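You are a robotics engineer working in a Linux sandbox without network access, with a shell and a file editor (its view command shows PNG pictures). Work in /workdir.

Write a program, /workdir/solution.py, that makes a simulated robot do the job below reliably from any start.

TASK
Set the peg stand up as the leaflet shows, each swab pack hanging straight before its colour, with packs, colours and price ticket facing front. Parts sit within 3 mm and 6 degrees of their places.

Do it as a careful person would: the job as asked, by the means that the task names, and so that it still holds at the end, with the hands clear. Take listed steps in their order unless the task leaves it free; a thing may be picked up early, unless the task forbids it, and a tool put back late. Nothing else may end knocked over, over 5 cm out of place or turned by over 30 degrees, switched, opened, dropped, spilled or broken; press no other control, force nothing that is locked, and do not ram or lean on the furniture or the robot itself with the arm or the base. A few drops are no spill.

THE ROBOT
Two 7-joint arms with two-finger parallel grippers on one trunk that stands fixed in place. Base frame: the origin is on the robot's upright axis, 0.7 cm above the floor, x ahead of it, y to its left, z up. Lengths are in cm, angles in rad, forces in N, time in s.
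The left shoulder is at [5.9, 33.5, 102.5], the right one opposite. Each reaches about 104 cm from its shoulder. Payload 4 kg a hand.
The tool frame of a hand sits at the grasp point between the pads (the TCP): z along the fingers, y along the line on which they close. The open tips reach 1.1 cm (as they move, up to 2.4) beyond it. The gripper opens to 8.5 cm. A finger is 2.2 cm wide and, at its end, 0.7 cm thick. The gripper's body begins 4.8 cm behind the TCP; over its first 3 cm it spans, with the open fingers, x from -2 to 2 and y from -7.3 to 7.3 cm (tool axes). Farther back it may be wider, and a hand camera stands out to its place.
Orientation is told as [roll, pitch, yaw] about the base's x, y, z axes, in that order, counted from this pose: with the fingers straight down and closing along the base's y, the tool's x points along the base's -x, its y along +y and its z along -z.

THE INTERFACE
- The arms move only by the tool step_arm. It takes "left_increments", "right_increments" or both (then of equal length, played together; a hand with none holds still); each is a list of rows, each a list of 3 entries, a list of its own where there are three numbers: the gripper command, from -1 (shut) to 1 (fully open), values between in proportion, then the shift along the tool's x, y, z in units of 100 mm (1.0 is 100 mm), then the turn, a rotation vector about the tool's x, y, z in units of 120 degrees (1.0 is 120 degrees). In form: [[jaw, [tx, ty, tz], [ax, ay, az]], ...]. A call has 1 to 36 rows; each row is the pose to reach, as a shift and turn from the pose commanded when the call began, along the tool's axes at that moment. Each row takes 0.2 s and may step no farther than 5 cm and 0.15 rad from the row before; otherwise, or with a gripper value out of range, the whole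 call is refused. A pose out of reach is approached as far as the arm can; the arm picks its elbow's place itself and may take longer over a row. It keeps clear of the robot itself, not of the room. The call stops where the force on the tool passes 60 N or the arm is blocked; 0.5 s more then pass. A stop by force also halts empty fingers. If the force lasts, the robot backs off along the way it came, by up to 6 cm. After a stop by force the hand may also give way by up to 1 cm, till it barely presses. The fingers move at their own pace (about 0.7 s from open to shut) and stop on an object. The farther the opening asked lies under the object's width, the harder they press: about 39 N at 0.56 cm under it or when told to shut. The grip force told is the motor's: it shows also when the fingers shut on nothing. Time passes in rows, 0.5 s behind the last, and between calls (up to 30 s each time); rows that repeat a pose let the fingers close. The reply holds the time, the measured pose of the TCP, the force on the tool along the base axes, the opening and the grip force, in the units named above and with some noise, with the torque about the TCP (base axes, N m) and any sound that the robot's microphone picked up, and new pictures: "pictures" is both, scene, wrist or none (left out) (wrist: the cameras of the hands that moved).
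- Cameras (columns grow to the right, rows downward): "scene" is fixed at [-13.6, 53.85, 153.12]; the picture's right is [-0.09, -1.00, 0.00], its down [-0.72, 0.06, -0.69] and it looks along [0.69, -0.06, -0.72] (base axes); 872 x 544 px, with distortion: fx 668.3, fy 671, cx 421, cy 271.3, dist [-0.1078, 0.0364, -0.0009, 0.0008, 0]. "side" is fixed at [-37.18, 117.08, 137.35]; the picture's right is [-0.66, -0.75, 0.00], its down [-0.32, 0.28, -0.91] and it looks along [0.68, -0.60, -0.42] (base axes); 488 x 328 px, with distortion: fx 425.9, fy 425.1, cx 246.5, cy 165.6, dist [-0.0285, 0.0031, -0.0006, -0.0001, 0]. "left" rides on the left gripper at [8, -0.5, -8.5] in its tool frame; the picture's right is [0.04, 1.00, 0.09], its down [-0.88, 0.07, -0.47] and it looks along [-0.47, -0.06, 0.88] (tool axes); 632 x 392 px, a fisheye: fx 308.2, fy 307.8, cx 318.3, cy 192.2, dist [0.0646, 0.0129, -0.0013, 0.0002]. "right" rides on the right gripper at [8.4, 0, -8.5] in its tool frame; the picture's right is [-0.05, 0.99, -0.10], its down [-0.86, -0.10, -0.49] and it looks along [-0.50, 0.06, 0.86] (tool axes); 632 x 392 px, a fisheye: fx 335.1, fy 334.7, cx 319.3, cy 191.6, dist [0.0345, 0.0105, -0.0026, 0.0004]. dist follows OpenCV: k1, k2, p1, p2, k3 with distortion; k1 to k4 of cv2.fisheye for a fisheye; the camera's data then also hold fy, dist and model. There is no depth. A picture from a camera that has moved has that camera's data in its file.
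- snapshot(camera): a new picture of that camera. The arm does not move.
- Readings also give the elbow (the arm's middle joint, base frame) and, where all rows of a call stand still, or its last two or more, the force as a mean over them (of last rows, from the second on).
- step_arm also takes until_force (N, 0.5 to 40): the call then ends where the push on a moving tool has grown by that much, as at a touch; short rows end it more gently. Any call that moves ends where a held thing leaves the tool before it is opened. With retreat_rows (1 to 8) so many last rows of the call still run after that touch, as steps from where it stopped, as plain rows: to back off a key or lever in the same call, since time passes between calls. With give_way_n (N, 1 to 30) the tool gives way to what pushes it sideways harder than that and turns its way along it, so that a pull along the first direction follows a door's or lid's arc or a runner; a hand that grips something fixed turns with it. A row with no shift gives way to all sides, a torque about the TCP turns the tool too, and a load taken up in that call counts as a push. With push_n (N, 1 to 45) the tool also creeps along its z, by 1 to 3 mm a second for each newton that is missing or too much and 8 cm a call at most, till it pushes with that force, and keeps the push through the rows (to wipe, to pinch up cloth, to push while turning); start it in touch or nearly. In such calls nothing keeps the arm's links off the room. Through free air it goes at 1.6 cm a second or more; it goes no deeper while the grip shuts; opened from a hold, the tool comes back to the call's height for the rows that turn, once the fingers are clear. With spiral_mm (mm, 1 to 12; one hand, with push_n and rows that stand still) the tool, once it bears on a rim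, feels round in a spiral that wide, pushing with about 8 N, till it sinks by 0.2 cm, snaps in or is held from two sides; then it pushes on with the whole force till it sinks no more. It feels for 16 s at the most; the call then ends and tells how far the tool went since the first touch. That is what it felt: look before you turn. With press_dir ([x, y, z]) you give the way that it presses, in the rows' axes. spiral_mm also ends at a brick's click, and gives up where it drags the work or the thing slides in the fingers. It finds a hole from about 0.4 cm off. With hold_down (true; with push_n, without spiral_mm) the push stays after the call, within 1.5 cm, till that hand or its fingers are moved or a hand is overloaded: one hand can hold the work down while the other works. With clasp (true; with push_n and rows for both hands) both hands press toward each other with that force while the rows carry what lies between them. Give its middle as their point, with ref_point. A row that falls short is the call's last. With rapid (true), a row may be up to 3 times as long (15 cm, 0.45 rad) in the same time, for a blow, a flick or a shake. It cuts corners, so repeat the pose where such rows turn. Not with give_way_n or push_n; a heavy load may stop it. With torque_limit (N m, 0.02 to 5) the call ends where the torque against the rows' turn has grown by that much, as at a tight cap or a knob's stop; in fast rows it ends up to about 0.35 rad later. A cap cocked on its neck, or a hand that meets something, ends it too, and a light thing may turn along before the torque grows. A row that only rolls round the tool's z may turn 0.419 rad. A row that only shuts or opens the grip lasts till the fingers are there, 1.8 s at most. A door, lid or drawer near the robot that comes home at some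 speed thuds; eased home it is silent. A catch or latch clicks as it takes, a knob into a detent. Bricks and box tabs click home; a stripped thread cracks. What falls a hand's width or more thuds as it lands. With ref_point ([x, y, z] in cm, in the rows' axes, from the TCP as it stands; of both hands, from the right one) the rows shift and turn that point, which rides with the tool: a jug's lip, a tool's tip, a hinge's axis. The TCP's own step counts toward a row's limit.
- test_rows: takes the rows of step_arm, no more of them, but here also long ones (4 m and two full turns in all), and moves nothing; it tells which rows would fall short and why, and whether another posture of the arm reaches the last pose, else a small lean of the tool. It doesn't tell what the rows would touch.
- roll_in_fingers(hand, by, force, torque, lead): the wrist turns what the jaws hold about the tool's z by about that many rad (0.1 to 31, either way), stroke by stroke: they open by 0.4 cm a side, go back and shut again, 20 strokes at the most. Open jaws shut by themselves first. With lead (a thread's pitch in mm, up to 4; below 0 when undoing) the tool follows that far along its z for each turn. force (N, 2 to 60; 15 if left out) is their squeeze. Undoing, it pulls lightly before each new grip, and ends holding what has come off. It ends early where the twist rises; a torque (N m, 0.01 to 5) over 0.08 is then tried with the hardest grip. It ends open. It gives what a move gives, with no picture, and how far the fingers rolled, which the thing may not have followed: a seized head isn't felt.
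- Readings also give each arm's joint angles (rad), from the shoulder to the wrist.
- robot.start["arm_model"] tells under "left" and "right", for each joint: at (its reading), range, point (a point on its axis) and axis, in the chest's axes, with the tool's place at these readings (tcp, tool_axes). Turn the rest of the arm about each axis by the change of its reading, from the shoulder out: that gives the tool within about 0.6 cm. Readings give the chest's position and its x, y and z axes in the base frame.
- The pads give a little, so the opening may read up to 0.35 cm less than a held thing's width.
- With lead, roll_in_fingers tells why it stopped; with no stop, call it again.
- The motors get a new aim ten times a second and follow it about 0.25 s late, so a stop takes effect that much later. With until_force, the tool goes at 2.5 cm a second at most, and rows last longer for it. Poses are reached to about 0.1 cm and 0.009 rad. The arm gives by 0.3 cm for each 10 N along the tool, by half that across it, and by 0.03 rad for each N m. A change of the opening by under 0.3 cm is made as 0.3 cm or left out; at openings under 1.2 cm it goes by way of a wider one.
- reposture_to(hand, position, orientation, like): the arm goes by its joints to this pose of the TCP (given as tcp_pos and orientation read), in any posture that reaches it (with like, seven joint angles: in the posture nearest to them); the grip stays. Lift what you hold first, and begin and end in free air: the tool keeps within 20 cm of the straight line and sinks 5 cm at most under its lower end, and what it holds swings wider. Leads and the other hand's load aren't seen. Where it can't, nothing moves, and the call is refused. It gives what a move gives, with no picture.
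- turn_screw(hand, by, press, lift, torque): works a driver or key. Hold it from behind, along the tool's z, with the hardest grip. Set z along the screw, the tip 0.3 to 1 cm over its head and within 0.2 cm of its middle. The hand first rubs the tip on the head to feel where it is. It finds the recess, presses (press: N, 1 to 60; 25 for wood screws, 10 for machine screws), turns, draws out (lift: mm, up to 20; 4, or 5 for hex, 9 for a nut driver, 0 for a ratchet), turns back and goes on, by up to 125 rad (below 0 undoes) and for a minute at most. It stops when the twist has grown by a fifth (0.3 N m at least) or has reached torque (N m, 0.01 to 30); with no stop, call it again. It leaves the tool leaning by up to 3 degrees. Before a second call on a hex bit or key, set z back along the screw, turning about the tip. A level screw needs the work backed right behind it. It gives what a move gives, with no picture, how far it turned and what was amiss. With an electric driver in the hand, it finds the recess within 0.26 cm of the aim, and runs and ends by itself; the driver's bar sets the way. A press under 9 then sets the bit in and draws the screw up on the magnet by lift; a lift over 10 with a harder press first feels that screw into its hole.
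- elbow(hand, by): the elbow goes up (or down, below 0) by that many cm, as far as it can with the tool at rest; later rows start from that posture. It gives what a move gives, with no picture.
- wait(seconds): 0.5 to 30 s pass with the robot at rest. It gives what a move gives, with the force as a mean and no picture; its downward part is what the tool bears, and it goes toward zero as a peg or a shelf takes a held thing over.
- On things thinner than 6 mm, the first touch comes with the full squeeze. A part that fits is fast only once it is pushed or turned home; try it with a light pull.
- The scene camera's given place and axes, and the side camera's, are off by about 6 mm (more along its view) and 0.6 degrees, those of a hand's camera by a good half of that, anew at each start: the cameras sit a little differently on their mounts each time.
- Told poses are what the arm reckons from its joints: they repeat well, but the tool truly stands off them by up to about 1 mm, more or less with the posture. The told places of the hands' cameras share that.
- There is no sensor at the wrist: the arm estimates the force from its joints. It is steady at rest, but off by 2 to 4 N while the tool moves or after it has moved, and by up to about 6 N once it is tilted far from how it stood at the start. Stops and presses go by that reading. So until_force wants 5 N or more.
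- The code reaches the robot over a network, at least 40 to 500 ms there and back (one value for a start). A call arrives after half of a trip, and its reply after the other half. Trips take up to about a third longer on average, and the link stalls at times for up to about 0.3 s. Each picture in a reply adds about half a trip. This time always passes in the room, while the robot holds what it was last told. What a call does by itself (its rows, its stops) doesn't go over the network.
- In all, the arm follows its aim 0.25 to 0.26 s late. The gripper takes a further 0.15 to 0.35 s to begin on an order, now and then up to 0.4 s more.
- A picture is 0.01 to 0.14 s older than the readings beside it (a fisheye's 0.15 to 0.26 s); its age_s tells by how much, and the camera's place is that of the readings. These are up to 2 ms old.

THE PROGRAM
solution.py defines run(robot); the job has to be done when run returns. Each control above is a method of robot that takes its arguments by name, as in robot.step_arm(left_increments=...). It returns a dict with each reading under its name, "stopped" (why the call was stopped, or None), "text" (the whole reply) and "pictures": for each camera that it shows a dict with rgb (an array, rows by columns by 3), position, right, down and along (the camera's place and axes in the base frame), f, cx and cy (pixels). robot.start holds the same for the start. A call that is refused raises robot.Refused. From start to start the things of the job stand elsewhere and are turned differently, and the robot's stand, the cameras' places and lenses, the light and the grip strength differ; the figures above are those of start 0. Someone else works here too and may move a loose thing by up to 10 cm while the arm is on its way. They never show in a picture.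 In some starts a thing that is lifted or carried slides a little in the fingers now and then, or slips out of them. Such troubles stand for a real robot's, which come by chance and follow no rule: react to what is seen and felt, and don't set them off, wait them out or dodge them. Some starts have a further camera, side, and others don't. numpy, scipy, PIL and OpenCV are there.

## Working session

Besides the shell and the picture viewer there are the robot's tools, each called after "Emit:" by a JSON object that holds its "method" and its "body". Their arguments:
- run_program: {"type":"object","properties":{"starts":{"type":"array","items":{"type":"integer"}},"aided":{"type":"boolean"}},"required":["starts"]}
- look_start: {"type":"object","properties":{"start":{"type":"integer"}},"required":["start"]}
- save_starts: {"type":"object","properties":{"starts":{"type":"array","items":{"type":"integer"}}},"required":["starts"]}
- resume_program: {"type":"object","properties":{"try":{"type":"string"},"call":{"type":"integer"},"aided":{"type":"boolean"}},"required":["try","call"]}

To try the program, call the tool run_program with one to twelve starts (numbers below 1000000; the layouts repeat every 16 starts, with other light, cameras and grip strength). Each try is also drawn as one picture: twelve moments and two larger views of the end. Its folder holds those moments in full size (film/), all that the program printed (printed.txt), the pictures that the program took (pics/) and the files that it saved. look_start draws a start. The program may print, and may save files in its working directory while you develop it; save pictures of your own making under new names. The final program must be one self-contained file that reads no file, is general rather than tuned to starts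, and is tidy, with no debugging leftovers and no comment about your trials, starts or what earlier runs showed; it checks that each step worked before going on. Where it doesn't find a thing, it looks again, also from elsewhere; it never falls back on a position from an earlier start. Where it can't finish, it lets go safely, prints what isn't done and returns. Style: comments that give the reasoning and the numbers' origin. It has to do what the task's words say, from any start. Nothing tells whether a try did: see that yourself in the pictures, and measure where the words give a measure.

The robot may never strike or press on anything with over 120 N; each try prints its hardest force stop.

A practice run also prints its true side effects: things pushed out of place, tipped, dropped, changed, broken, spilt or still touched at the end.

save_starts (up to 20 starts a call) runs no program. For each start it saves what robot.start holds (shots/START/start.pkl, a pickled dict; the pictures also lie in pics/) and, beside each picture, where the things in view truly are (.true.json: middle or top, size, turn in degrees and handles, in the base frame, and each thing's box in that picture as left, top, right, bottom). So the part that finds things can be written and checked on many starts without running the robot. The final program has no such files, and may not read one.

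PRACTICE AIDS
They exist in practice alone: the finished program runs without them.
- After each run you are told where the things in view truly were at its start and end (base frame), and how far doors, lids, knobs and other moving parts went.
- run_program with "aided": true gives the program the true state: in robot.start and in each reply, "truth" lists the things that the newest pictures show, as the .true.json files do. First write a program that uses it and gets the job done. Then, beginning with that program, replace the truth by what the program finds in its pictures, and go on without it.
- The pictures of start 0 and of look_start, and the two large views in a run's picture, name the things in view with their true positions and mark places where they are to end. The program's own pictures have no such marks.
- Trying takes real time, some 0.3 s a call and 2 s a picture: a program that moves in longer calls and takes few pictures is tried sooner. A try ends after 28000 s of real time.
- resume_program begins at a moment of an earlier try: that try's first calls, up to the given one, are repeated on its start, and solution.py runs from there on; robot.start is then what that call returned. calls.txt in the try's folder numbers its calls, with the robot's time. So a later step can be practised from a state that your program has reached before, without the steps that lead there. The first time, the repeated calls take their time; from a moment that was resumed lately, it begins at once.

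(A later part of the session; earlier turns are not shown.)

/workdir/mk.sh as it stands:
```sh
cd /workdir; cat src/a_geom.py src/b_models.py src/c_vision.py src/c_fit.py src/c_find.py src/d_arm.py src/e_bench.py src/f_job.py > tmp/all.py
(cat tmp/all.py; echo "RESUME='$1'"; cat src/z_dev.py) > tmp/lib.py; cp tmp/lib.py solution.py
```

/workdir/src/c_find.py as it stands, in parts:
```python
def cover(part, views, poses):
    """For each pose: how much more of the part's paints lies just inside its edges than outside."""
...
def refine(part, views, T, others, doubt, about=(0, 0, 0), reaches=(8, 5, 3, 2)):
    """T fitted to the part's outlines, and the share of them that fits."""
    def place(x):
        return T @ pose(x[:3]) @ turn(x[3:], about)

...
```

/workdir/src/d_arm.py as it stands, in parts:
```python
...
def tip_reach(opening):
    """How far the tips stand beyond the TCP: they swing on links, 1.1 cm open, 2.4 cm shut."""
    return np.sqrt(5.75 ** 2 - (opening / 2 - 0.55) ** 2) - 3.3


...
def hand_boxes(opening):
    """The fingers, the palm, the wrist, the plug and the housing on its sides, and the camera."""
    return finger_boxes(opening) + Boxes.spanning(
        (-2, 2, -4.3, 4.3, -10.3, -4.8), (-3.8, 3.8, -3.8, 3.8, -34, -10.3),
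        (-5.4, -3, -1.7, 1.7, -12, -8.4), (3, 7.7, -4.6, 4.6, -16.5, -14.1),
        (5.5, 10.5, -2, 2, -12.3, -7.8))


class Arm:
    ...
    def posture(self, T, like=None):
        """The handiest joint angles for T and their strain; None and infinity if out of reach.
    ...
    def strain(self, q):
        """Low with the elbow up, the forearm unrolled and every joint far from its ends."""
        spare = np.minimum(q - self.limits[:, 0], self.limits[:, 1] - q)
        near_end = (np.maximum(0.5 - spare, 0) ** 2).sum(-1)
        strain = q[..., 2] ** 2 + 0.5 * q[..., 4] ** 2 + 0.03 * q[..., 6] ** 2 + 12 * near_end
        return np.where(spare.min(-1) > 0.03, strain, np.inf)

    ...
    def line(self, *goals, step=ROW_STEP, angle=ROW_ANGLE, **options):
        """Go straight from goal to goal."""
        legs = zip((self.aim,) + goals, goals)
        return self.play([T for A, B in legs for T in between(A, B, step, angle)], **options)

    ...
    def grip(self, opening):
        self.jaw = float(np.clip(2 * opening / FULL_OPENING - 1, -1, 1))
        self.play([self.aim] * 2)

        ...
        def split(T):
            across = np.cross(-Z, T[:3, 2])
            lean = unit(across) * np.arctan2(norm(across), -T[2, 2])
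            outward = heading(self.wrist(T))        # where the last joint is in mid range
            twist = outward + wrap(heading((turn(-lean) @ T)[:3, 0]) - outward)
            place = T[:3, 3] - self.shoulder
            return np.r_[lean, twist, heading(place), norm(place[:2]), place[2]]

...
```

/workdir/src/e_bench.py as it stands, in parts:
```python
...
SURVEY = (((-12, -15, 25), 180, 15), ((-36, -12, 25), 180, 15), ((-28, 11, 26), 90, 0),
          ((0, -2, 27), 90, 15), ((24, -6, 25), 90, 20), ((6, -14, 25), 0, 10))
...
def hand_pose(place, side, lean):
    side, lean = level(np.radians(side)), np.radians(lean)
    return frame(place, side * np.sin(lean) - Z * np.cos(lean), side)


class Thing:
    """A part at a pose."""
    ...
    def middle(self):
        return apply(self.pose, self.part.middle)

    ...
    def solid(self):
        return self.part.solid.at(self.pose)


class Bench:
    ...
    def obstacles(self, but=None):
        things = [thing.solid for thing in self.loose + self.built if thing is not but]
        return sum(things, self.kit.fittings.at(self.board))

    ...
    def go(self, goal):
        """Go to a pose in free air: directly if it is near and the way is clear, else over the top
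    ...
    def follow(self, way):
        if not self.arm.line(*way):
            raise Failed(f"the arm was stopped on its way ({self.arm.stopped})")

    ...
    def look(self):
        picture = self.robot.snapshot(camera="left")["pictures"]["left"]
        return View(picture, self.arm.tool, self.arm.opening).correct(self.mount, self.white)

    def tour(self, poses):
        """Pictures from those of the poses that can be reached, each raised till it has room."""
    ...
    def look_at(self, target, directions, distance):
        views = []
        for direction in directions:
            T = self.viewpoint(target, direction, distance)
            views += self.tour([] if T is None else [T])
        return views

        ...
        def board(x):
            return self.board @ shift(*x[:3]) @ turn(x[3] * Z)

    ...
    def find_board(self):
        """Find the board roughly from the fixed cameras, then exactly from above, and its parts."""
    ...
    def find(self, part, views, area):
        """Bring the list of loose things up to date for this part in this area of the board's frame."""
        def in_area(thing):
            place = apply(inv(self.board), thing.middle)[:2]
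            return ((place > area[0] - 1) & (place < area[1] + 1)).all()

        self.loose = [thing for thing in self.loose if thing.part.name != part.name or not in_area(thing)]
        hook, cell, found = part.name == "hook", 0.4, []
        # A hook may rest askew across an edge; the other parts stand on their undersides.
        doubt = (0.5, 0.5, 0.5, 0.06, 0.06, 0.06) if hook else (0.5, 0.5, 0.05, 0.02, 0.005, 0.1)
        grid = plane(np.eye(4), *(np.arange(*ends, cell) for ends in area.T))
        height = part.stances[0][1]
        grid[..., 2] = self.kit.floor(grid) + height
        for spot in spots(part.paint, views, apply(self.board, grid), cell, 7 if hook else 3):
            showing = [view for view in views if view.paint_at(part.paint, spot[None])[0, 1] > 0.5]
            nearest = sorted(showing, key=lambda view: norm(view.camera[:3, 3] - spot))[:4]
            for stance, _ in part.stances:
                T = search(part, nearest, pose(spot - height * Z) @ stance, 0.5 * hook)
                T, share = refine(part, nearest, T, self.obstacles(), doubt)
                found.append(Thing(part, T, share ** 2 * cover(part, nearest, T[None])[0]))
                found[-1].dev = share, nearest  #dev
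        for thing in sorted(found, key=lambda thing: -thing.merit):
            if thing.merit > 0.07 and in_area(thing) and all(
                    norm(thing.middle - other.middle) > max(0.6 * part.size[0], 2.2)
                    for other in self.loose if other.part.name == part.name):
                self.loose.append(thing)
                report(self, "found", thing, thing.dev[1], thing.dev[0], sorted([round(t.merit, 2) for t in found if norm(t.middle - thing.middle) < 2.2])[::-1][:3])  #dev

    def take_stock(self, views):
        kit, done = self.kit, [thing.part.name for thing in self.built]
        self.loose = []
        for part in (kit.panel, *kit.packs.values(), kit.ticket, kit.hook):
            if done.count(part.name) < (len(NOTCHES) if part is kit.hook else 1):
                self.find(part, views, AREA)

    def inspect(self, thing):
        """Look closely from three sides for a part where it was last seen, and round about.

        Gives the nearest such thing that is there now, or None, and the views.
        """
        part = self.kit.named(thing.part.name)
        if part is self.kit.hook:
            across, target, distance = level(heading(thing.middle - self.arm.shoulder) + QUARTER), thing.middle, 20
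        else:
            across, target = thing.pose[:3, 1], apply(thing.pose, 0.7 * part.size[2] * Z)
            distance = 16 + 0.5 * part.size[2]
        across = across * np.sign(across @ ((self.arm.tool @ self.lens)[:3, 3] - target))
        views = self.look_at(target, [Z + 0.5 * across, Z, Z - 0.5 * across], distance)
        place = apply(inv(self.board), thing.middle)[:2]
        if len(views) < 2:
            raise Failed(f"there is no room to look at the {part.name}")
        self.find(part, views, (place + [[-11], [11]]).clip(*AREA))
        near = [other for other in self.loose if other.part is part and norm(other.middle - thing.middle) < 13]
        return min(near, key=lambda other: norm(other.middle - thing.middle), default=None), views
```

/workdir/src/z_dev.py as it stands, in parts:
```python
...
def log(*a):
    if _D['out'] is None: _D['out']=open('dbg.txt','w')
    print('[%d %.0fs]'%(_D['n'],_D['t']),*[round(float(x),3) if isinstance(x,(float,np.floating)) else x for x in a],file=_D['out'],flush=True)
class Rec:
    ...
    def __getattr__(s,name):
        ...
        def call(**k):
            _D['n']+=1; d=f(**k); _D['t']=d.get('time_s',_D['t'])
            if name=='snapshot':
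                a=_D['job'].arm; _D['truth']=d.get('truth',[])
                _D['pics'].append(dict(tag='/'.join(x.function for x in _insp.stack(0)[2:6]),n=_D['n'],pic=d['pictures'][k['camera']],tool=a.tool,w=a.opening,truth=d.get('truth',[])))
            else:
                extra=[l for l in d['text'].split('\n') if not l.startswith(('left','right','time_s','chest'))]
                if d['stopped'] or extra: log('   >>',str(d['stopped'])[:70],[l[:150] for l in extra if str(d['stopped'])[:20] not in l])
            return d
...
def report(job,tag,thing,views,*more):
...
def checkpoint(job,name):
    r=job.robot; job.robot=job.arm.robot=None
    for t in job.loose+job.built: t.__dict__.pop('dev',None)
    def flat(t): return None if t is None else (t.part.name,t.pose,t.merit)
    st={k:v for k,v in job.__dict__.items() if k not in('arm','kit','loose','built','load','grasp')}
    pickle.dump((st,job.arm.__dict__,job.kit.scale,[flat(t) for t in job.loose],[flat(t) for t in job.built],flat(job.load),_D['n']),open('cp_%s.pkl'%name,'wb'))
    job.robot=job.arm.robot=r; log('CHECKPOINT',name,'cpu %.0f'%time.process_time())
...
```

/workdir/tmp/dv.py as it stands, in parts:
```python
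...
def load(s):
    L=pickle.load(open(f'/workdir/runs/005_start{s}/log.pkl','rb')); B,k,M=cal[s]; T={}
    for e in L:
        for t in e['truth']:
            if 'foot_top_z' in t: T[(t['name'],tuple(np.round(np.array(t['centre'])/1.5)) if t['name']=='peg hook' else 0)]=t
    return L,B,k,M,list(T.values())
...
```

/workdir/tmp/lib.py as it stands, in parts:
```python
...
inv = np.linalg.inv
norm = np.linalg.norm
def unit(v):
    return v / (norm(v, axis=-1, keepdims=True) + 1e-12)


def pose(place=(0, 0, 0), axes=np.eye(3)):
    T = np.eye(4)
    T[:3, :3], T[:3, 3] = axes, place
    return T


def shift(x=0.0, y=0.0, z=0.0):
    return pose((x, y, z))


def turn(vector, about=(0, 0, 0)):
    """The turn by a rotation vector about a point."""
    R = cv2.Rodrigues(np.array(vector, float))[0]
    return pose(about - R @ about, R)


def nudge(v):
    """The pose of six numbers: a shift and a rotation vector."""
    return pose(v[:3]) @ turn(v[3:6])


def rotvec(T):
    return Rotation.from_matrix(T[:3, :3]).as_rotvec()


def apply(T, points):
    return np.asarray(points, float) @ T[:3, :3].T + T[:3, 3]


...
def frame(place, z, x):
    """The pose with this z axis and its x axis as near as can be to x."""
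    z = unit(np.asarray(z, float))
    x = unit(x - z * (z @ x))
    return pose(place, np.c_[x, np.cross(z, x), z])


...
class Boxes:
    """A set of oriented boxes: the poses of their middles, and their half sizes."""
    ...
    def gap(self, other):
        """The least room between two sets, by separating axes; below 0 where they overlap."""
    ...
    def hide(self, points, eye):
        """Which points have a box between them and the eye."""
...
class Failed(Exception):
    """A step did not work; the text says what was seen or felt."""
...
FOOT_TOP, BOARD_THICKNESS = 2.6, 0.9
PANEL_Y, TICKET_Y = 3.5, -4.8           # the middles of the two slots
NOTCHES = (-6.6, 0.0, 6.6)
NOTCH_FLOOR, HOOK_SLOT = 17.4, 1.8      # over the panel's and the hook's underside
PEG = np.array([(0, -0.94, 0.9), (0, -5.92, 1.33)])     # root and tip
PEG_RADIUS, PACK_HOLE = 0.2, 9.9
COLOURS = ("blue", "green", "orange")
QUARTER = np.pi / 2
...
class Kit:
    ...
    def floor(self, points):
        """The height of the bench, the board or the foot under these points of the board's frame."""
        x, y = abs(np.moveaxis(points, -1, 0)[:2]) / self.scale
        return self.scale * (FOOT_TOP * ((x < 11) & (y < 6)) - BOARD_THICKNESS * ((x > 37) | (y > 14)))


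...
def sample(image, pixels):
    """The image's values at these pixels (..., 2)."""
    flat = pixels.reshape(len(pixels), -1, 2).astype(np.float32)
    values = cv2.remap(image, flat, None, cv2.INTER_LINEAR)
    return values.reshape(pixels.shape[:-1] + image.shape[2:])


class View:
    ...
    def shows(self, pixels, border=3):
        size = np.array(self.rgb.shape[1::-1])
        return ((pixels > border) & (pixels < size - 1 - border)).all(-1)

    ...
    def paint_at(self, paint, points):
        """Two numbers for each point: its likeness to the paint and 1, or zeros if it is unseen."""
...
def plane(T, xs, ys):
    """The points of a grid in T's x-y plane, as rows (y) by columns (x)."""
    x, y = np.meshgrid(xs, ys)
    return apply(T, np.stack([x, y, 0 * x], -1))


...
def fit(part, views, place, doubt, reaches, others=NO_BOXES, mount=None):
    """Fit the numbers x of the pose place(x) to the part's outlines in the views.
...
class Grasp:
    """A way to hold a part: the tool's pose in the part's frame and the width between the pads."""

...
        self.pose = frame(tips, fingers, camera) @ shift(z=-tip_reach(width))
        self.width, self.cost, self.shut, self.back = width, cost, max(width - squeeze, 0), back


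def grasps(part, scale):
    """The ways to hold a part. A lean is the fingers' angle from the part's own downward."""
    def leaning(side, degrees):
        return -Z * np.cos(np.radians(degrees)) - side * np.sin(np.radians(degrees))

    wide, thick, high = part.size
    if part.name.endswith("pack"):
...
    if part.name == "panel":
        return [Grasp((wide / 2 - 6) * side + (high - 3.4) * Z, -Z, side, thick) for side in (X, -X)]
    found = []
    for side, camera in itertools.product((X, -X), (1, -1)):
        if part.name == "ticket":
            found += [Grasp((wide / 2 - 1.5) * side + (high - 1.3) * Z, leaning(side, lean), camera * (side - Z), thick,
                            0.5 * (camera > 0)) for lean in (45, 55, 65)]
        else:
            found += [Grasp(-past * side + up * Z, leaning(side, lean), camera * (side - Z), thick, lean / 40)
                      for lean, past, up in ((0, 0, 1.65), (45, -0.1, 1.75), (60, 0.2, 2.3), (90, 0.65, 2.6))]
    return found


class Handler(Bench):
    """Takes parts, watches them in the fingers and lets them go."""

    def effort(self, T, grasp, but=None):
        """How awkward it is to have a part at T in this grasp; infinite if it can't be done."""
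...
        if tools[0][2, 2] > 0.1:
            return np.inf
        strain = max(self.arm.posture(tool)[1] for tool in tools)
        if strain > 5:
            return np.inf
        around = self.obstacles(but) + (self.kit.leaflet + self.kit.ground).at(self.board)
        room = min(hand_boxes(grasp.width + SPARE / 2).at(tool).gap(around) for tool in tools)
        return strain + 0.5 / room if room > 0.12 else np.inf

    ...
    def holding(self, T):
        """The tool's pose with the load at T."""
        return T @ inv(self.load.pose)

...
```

View /workdir/tmp/a.jpg

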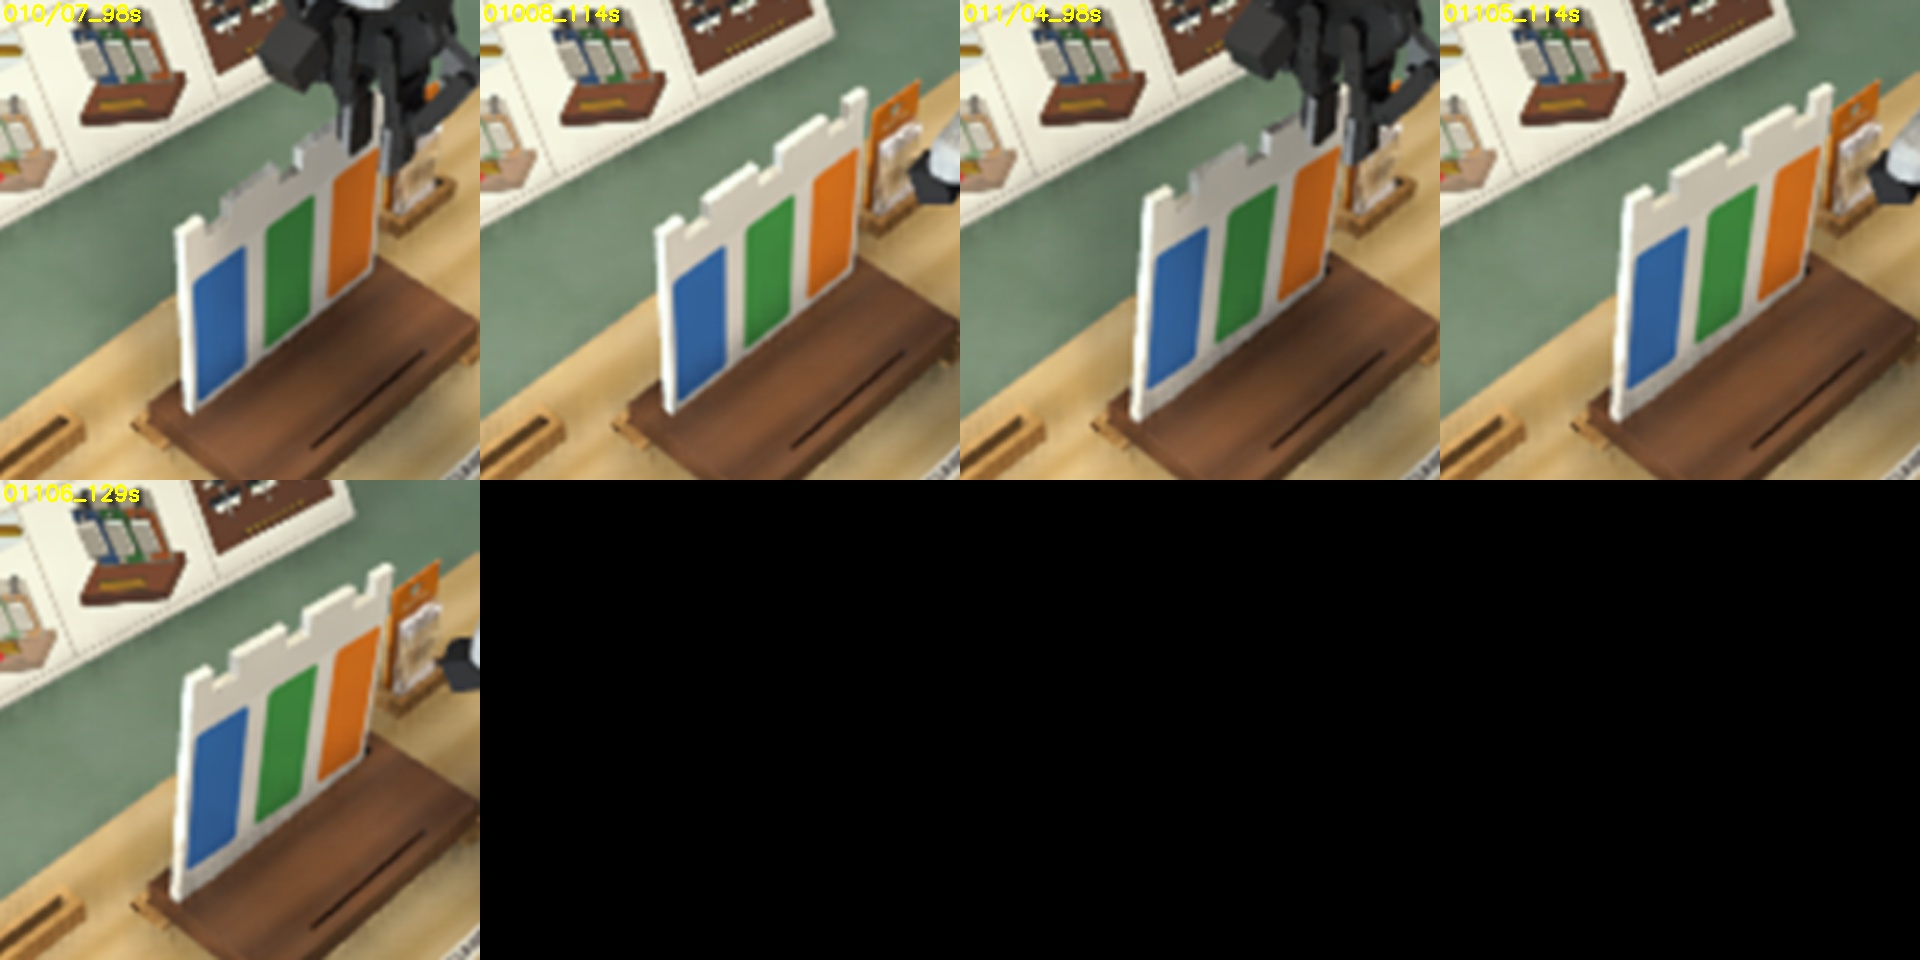

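```bash
cd /workdir && cat > src/f_job.py <<'E'
# ---------------------------------------------------------------- taking and holding

SPARE = 1.0     # the jaws come to a part, and leave it, at least this much wider than it is
# Free places to stand a hook on, in front of the rail and the foot and on the bench at the left.
RESTS = ((-25, -10), (-12, -10), (3, -10), (-45, -4), (-45, 8))


class Grasp:
    """A way to hold a part: the tool's pose in the part's frame and the width between the pads.

    The hand comes from, and goes to, a pose that lies by back along the fingers.
    """

    def __init__(self, tips, fingers, camera, width, cost=0.0, squeeze=0.8, back=5.5):
        self.pose = frame(tips, fingers, camera) @ shift(z=-tip_reach(width))
        self.width, self.cost, self.shut, self.back = width, cost, max(width - squeeze, 0), back


def grasps(part, scale):
    """The ways to hold a part. A lean is the fingers' angle from the part's own downward."""
    def leaning(side, degrees):
        return -Z * np.cos(np.radians(degrees)) - side * np.sin(np.radians(degrees))

    wide, thick, high = part.size
    if part.name.endswith("pack"):
        return [Grasp((0, -1.45, high - 5.7), leaning(-Y, 12), Y, 4.4 * scale, squeeze=0.3, back=8)]
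    if part.name == "panel":
        return [Grasp((wide / 2 - 6) * side + (high - 3.4) * Z, -Z, side, thick) for side in (X, -X)]
    found = []
    for side, camera in itertools.product((X, -X), (1, -1)):
        if part.name == "ticket":
            found += [Grasp((wide / 2 - 1.5) * side + (high - 1.3) * Z, leaning(side, lean), camera * (side - Z), thick,
                            0.5 * (camera > 0)) for lean in (45, 55, 65)]
        else:
            found += [Grasp(-past * side + up * Z, leaning(side, lean), camera * (side - Z), thick, lean / 40)
                      for lean, past, up in ((0, 0, 1.65), (45, -0.1, 1.75), (60, 0.2, 2.3), (90, 0.6, 2.6))]
    return found


class Handler(Bench):
    """Takes parts, watches them in the fingers and lets them go."""

    def effort(self, T, grasp, but=None):
        """How awkward it is to have a part at T in this grasp; infinite if it can't be done."""
        tools = [T @ grasp.pose @ shift(z=-back) for back in (0, grasp.back)]
        if tools[0][2, 2] > 0.1:
            return np.inf
        strain = max(self.arm.posture(tool)[1] for tool in tools)
        if strain > 3:
            return np.inf
        around = self.obstacles(but) + (self.kit.leaflet + self.kit.ground).at(self.board)
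        room = min(hand_boxes(grasp.width + SPARE).at(tool).gap(around) for tool in tools)
        return strain + 0.3 / room if room > 0.12 else np.inf

    def plan(self, thing, goals):
        """The cheapest way to one of the goals: its cost, the first grasp, and the pose in which
        to put the thing down if it has to be taken anew on the way."""
        options = grasps(thing.part, self.kit.scale)
        first = np.array([grasp.cost + self.effort(thing.pose, grasp, thing) for grasp in options])
        onward = last = np.array([min(self.effort(T, grasp, thing) for T in goals) for grasp in options])
        log("plan", first, "\n     ", last)  #dev
        if (first + last).min() > 5 and np.isfinite(first).any():
            rests = self.rests(thing)
            table = np.array([[grasp.cost / 2 + self.effort(T, grasp, thing) for grasp in options] for T in rests])
            for _ in range(2):
                via = table + (table + onward).min(1, keepdims=True) + 1
                onward = np.minimum(last, via.min(0))
        best = np.argmin(first + onward)
        rest = rests[via[:, best].argmin()] if onward[best] < last[best] else None
        log("chosen", best, (first + onward)[best], None if rest is None else (inv(self.board) @ rest)[:3].round(1).tolist())  #dev
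        return (first + onward)[best], options[best], rest

    def rests(self, thing):
        """Poses in which the thing could be put down, at the two places with the most room."""
        around, places = self.obstacles(thing), np.array(RESTS) * self.kit.scale
        places = sorted((self.board @ shift(*place, self.kit.floor(place)) for place in places),
                        key=lambda T: -min(Boxes(T, (1, 1, 1)).gap(around), 2.5))[:2]
        poses = [T @ turn(angle * Z) @ stance for T in places for stance, _ in thing.part.stances[:3]
                 for angle in np.radians(np.arange(0, 360, 45))]
        return [T for T in poses if thing.part.solid.at(T).gap(around) > 0.7]

    def take(self, thing, grasp):
        """Grip the thing and lift it, checking at each step that it is there."""
        arm, part, around = self.arm, thing.part, self.obstacles(thing)
        tool = thing.pose @ grasp.pose
        spare = max(SPARE * np.array([2, 1.5, 1]),
                    key=lambda s: min(hand_boxes(grasp.width + s).at(tool).gap(around), s / 2))
        arm.grip(grasp.width + spare)
        self.go(tool @ shift(z=-grasp.back))
        view = self.look()
        T, share = refine(part, [view], thing.pose, around, (0.05,) * 3 + (0.003,) * 3, part.middle)
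        report(self, "hover", Thing(part, T), [view], share, cover(part, [view], T[None]), spare, (T - thing.pose)[:3, 3])  #dev
        if share < 0.5 or norm((T - thing.pose)[:3, 3]) > 0.5:
            raise Failed("it is no longer where it was seen")
        if not arm.line(T @ grasp.pose, until_force=10):
            raise Failed("the fingers met something on their way to it")
        arm.grip(grasp.shut)
        log("gripped", arm.opening, grasp.width, arm.force)  #dev
        if abs(arm.opening - grasp.width) > 0.4:
            raise Failed("the fingers did not close on it")
        self.loose.remove(thing)
        self.load, self.grasp = Thing(part, inv(grasp.pose)), grasp
        if not arm.line(shift(z=3) @ arm.aim, until_force=20):
            raise Failed(f"it did not lift freely ({arm.stopped})")
        self.check_load()

    def check_load(self):
        """See how the load lies in the fingers, where it can only slide and turn along the pads."""
        view, part = self.look(), self.load.part
        found = []
        for start in (inv(self.grasp.pose), self.load.pose):
            x, share = fit(part, [view], lambda x: view.tool @ nudge(x) @ start,
                           (0.3, 0.05, 0.3, 0.003, 0.05, 0.003), (16, 12, 8, 5, 3, 2), self.obstacles())
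            found.append(Thing(part, nudge(x) @ start, share - 0.08 * len(found)))
        self.load = max(found, key=lambda thing: thing.merit)
        D = self.load.pose @ self.grasp.pose  #dev
        report(self, "load", Thing(part, view.tool @ self.load.pose, self.load.merit), [view], D[:3, 3].round(2), np.degrees(rotvec(D)).round(1), cover(part, [view], (view.tool @ self.load.pose)[None]), self.arm.opening)  #dev
        if self.load.merit < 0.3:
            raise Failed("it is not seen in the fingers")
        return view

    def holding(self, T):
        """The tool's pose with the load at T."""
        return T @ inv(self.load.pose)

    def held(self):
        return Thing(self.load.part, self.arm.tool @ self.load.pose)

    def release(self):
        """Open the fingers and draw them back; the load is a loose thing again."""
        thing = self.held()
        self.arm.grip(self.grasp.width + SPARE)
        self.load = None
        self.loose.append(thing)
        self.follow([self.arm.aim @ shift(z=-self.grasp.back)])
        return thing

    def put_down(self, T):
        self.go(self.holding(shift(z=3) @ T))
        self.check_load()
        self.follow([self.holding(shift(z=0.8) @ T)])
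        self.arm.line(self.holding(shift(z=-0.5) @ T), step=0.2, until_force=6)
        return self.release()

    def locate(self, name, skip):
        """A loose thing of this name, seen from near; the whole bench is searched if need be."""
        for again in range(3):
            # Hooks that lie need the room at the notches most, so they come first.
            known = sorted((thing for thing in self.loose if thing.part.name == name),
                           key=lambda thing: (thing.pose[2, 2] > 0.7, round(thing.middle[0])))
            if known:
                thing = self.inspect(known[skip % len(known)])
                if thing:
                    return thing
            self.take_stock(self.tour([self.board @ shift(3 * again, 3 * again) @ hand_pose(*view) for view in SURVEY]))
        raise Failed("it was not found")

    def fetch(self, name, goals, skip):
        """Get such a part into the hand, held so that it can go to one of the goals."""
        thing = self.locate(name, skip)
        for _ in range(4):
            cost, grasp, rest = self.plan(thing, goals)
            if not np.isfinite(cost):
                raise Failed("there is no way to take it as it lies")
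            self.take(thing, grasp)
            if rest is None:
                return
            thing = self.inspect(self.put_down(rest))
            if not thing:
                break
        raise Failed("it did not stay as it was put down")


# ---------------------------------------------------------------- the job

PANEL_DEPTH, TICKET_DEPTH, NOTCH_DEPTH = 2.0, 1.3, 1.6
PACK_Y, PACK_LEAN, HOLE_PLAY = -2.94, np.radians(5), 0.4
STEPS = ("panel", "hook", "hook", "hook", "blue pack", "green pack", "orange pack", "ticket")


class Job(Handler):

    def places(self, name):
        """The free places for such a part: the thing that takes it, and its pose in that one's frame."""
        k, foot = self.kit.scale, Thing(self.kit.foot, self.board)
        if name == "panel":
            return [(foot, shift(0, PANEL_Y * k, (FOOT_TOP - PANEL_DEPTH) * k))]
        if name == "ticket":
            return [(foot, shift(0, TICKET_Y * k, (FOOT_TOP - TICKET_DEPTH) * k))]
        panel, hooks = self.built[0], self.built[1:4]
        if name == "hook":
            homes = [shift(x * k, 0, (NOTCH_FLOOR - HOOK_SLOT) * k) for x in NOTCHES]
            return [(panel, home) for home in homes
                    if all(norm((panel.pose @ home - hook.pose)[:3, 3]) > 2 for hook in hooks)]
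        hooks.sort(key=lambda hook: hook.middle @ panel.pose[:3, 0])
        hook = hooks[self.stripes.index(name.split()[0])]
        return [(hook, inv(hook.pose) @ self.on_peg(hook, PACK_Y * k, HOLE_PLAY * k))]

    def on_peg(self, hook, y, drop=0.0):
        """A pack's pose, square to the stand, with its hole's middle by drop under the peg's axis."""
        k = self.kit.scale
        hole = apply(hook.pose, (0, y, np.interp(-y, -PEG[:, 1] * k, PEG[:, 2] * k) - drop))
        return pose(hole, self.board[:3, :3]) @ turn(PACK_LEAN * X) @ shift(z=-PACK_HOLE * k)

    def sight(self, base, doubt):
        """Measure the load and what takes it in one picture, so that the camera's errors cancel."""
        view = self.check_load()
        others = sum((thing.solid for thing in self.loose + self.built if thing is not base), self.held().solid)
        T, share = refine(base.part, [view], base.pose, others, doubt)
        report(self, "base", Thing(base.part, T), [view], share)  #dev
        return T if share > 0.5 else base.pose

    def seat(self, base, home):
        """Lower the load into its slot or notch, one corner first."""
        arm, part, k = self.arm, self.load.part, self.kit.scale
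        hook = part.name == "hook"
        depth, rise, press = {"panel": (PANEL_DEPTH * k, 1.2, 0.3), "hook": (NOTCH_DEPTH * k, 0.55, 0.2),
                              "ticket": (TICKET_DEPTH * k, 0.9, 0.2)}[part.name]
        legs = HOOK_SLOT * k * hook
        doubt = (0.02, 0.03, 0.02, 0.01, 1e-4, 0.003) if hook else (0.1, 0.1, 0.01, 1e-4, 1e-4, 0.003)
        side = np.sign(apply(self.grasp.pose, (2, 0, -10))[0]) * (-1 if hook else 1)
        corner = np.array([side * part.size[0] / 2, 0, legs])
        inset, goal = 0.45 * rise, base.pose @ home

        def at(x, y, z, tilt=1):
            """The tool's pose with the leading corner so far from its corner of the opening."""
            return self.holding(goal @ shift(side * x, y, depth + z) @ turn(tilt * side * rise / part.size[0] * Y, corner))

        def now(tag, *more):  #dev
            D = inv(goal) @ self.held().pose  #dev
            log(tag, *more, (apply(D, corner) - corner - depth * Z) * (side, 1, 1), np.degrees(rotvec(D)).round(1), (arm.force @ self.board[:3, :3]).round(1))  #dev

        self.go(at(-inset, -3, legs + 2.5))
        self.check_load()
        for y in (0, 0.06, -0.06, 0, 0.12, -0.12, 0.18, -0.18, 0.24, -0.24):
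            self.follow([at(-inset, 0, legs + 0.8)])
            goal = self.sight(base, doubt) @ home
            self.follow([at(-inset, y, legs + 0.5)])
            if not arm.line(at(-inset, y, -rise / 2), step=0.2, until_force=6):
                now("blocked", y)  #dev
                continue
            now("entered", y)  #dev
            arm.line(at(press, y, -rise / 2), at(press, y, -0.6 * rise, 0), step=0.15, angle=0.04)
            now("upright")  #dev
            arm.line(at(0, y, -0.9 * depth, 0), at(0, y, -depth - 0.5, 0), step=0.2, until_force=10)
            now("home")  #dev
            self.check_load()
            now("seen")  #dev
            heights = apply(inv(goal) @ self.held().pose, [corner, corner * (-1, 1, 1)])[:, 2] - legs
            if heights.max() < 0.5:
                return
            self.follow([shift(z=depth + legs + 0.5 - heights.min()) @ arm.aim])
        raise Failed("it did not go in")

    def hang(self, hook):
        """Thread the pack's hole onto the peg and lower it till the peg all but bears it."""
        arm, k = self.arm, self.kit.scale
        tip = PEG[1, 1] * k
        self.go(self.holding(self.on_peg(hook, tip - 3)))
        self.check_load()
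        for drop in (0, 0.3, -0.3):
            self.follow([self.holding(self.on_peg(hook, tip - 0.9, drop))])
            seen = Thing(hook.part, self.sight(hook, (0.1, 0.1, 0.02, 0.003, 0.003, 0.02)))
            before = self.load.pose
            went = arm.line(*(self.holding(self.on_peg(seen, y, drop)) for y in (tip - 0.5, PACK_Y * k)),
                            step=0.3, angle=0.04, until_force=6)
            log("thread", went, arm.force @ self.board[:3, :3])  #dev
            self.check_load()
            if went and norm(rotvec(inv(before) @ self.load.pose)) < 0.12:
                arm.line(self.holding(self.on_peg(seen, PACK_Y * k, drop + HOLE_PLAY * k - 0.05)), step=0.2, angle=0.04)
                log("lowered", arm.force @ self.board[:3, :3])  #dev
                return
        raise Failed("its hole did not go over the peg")

    def review(self, thing, goal):
        """Look at a thing that was just placed; if it is at its goal, it belongs to the stand."""
        part = thing.part
        target = apply(goal, 0.8 * part.size[2] * Z)
        views = self.look_at(target, [self.board[:3, :3] @ (x, -0.6, 1) for x in (0.5, -0.5)], 18)
        doubt = (0.2, 0.3, 0.3, 0.05, 0.04, 0.05)
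        thing.pose, share = refine(part, views, goal, self.obstacles(thing), doubt, part.middle, (12, 8, 5, 3, 2))
        off = inv(goal) @ thing.pose
        report(self, "review", thing, views, share, (apply(off, part.middle) - part.middle).round(2), np.degrees(rotvec(off)).round(1), "front", frontness(part, views, thing.pose))  #dev
        if share < 0.45 or norm(apply(off, part.middle) - part.middle) > 0.6 or norm(rotvec(off)) > 0.12:
            raise Failed("it is not in its place")
        self.loose.remove(thing)
        self.built.append(thing)
        if part.name == "panel":
            self.stripes = stripes(views, thing.pose, self.kit.scale)
            log(self.stripes)  #dev

    def install(self, name, attempt):
        places = self.places(name)
        if not self.load:
            self.fetch(name, [base.pose @ home for base, home in places], attempt // 2)
        base, home = min(places, key=lambda place: self.effort(place[0].pose @ place[1], self.grasp))
        if name.endswith("pack"):
            self.hang(base)
        else:
            self.seat(base, home)
        self.review(self.release(), base.pose @ home)

    def recover(self):
        """Get the hand clear after a step went wrong, and note it if the load is gone."""
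        arm = self.arm
        if self.load and arm.opening < self.grasp.shut + 0.08:
            self.loose.append(self.held())
            self.load = None
        if not self.load:
            arm.grip(arm.opening + SPARE)
        self.follow([shift(z=3) @ arm.aim])

    def run(self):
        if self.board is None:  #dev
            self.find_board()
            checkpoint(self, "board")  #dev
        for name in STEPS[len(self.built):]:
            for attempt in range(3):
                try:
                    log("=====", name, attempt)  #dev
                    self.install(name, attempt)
                    checkpoint(self, "s%d" % len(self.built))  #dev
                    break
                except Failed as trouble:
                    print(f"{name}: {trouble}")
                    log("TROUBLE", name, trouble)  #dev
                    self.recover()
            else:
                return
E
python3 - <<'E'
s=open('src/c_find.py').read()
s+='''def frontness(part, views, T):
    """Above zero if the flat part at T has its front forward: backs are plain, fronts are not."""
    wide, _, high = part.size
    face = plane(T @ turn(QUARTER * X), np.linspace(-0.4, 0.4, 40) * wide, np.linspace(0.5, 0.7, 5) * high)
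    votes = []
    for view in views:
        aside = unit(apply(inv(T), view.camera[:3, 3]) - part.middle)[1]
        pixels = view.pixels(face)
        clear = view.shows(pixels) & ~view.fingers.hide(face.reshape(-1, 3), view.camera[:3, 3]).reshape(5, -1)
        if abs(aside) > 0.25 and clear.mean() > 0.4:
            colours = sample(view.rgb, pixels)[clear] / view.white
            busy = norm(colours.std(0)) / norm(colours.mean(0))
            votes.append(np.log(busy / 0.09) * -np.sign(aside))
            log("      busy", part.name, aside, busy)  #dev
    return sum(votes)


def stripes(views, T, scale):
    """The colours under the notches of the panel at T, from left to right."""
    def likeness_under(x, colour):
        points = apply(T, scale * np.linspace((x, -0.4, 5), (x, -0.4, 12), 8))
        return sum(view.paint_at(colour, points)[:, 0].sum() for view in views)

    return max(itertools.permutations(COLOURS), key=lambda order: sum(map(likeness_under, NOTCHES, order)))


'''
open('src/c_find.py','w').write(s)
s=open('src/e_bench.py').read()
s=s.replace("""        return min(near, key=lambda other: norm(other.middle - thing.middle), default=None), views
""","""        thing = min(near, key=lambda other: norm(other.middle - thing.middle), default=None)
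        if thing and part is not self.kit.hook and frontness(part, views, thing.pose) < 0:
            thing.pose = thing.pose @ turn(np.pi * Z)
        return thing
""").replace("Gives the nearest such thing that is there now, or None, and the views.","Gives the nearest such thing that is there now, or None.")
open('src/e_bench.py','w').write(s)
s=open('src/d_arm.py').read()
s=s.replace("0.03 * q[..., 6] ** 2","0.08 * q[..., 6] ** 2")
open('src/d_arm.py','w').write(s)
s=open('src/e_bench.py').read()
s=s.replace("sorted([round(t.merit, 2) for t","sorted([round(float(t.merit), 2) for t")
open('src/e_bench.py','w').write(s)
s=open('src/z_dev.py').read()
s=s.replace("str(d['stopped'])[:70]","str(d['stopped'])[:50 if 'changed by as' in str(d['stopped']) else 200]")
open('src/z_dev.py','w').write(s)
E
sh mk.sh; python3 -c "import solution"
```

```text
(no output)
```

Emit:
{"method": "run_program", "body": {"starts": [0,9], "aided": true}}

```text
start 0: the program ran to its end; ended at 297 s after 171 calls; force stops 0; side effects: none; picture: runs/012_start0/film.png
truly, at the start (base frame, cm): back panel middle [43.6, 68.6, 81.6], turned 131.0 degrees; peg hook middle [32.4, 43.4, 74.1], turned -29.0 degrees; blue swab pack middle [59.1, 24.1, 77.7], turned -49.0 degrees; peg hook middle [30.5, 68.1, 74.1], turned 130.0 degrees; green swab pack middle [72.3, 20.5, 77.7], turned -49.0 degrees; peg hook middle [51.3, 26.4, 74.1], turned 63.0 degrees; orange swab pack middle [70.3, 34.0, 77.7], turned -49.0 degrees; price ticket middle [38.0, 63.7, 74.1], turned 131.0 degrees; stand foot middle [52.8, 43.7, 73.5], turned -49.0 degrees; peg stand board middle [52.8, 43.7, 73.0], turned -49.0 degrees
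truly, at the end (base frame, cm): back panel middle [55.4, 45.9, 82.2], turned -49.0 degrees; peg hook middle [57.9, 39.4, 90.1], turned -49.0 degrees; blue swab pack middle [59.1, 24.1, 77.7], turned -49.0 degrees; peg hook middle [30.5, 68.1, 74.1], turned 130.0 degrees; green swab pack middle [72.3, 20.5, 77.7], turned -49.0 degrees; peg hook middle [53.6, 44.3, 90.1], turned -49.0 degrees; orange swab pack middle [70.3, 34.0, 77.7], turned -49.0 degrees; price ticket middle [38.0, 63.7, 74.1], turned 131.0 degrees; stand foot middle [52.8, 43.7, 73.5], turned -49.0 degrees; peg stand board middle [52.8, 43.7, 73.0], turned -49.0 degrees
hook: there is no way to take it as it lies
hook: there is no way to take it as it lies
hook: there is no way to take it as it lies
hook: there is no way to take it as it lies
hook: there is no way to take it as it lies
hook: there is no way to take it as it lies
hook: there is no way to take it as it lies

start 9: the program ran to its end; ended at 561 s after 276 calls; force stops 0; side effects: none; picture: runs/012_start9/film.png
truly, at the start (base frame, cm): back panel middle [34.0, 75.8, 82.8], turned 140.0 degrees; peg hook middle [14.9, 67.8, 75.5], turned -129.0 degrees; blue swab pack middle [55.1, 35.9, 79.0], turned -40.0 degrees; peg hook middle [42.5, 39.3, 75.5], turned -118.0 degrees; green swab pack middle [68.1, 34.2, 79.0], turned -40.0 degrees; peg hook middle [34.6, 47.2, 75.5], turned 37.0 degrees; orange swab pack middle [64.3, 46.8, 79.0], turned -40.0 degrees; price ticket middle [29.3, 70.4, 75.6], turned 140.0 degrees; stand foot middle [46.3, 53.5, 74.9], turned -40.0 degrees; peg stand board middle [46.3, 53.5, 74.5], turned -40.0 degrees
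truly, at the end (base frame, cm): back panel middle [48.4, 55.9, 83.3], turned -40.0 degrees; peg hook middle [41.9, 57.9, 90.8], turned -40.0 degrees; blue swab pack middle [41.5, 57.5, 85.5], turned -40.0 degrees; peg hook middle [51.5, 49.9, 90.8], turned -40.0 degrees; green swab pack middle [46.8, 54.1, 85.5], turned -40.0 degrees; peg hook middle [46.7, 53.9, 90.8], turned -40.0 degrees; orange swab pack middle [51.6, 50.1, 85.5], turned -41.0 degrees; price ticket middle [43.5, 49.9, 76.8], turned -40.0 degrees; stand foot middle [46.4, 53.5, 74.9], turned -40.0 degrees; peg stand board middle [46.3, 53.5, 74.5], turned -40.0 degrees
```

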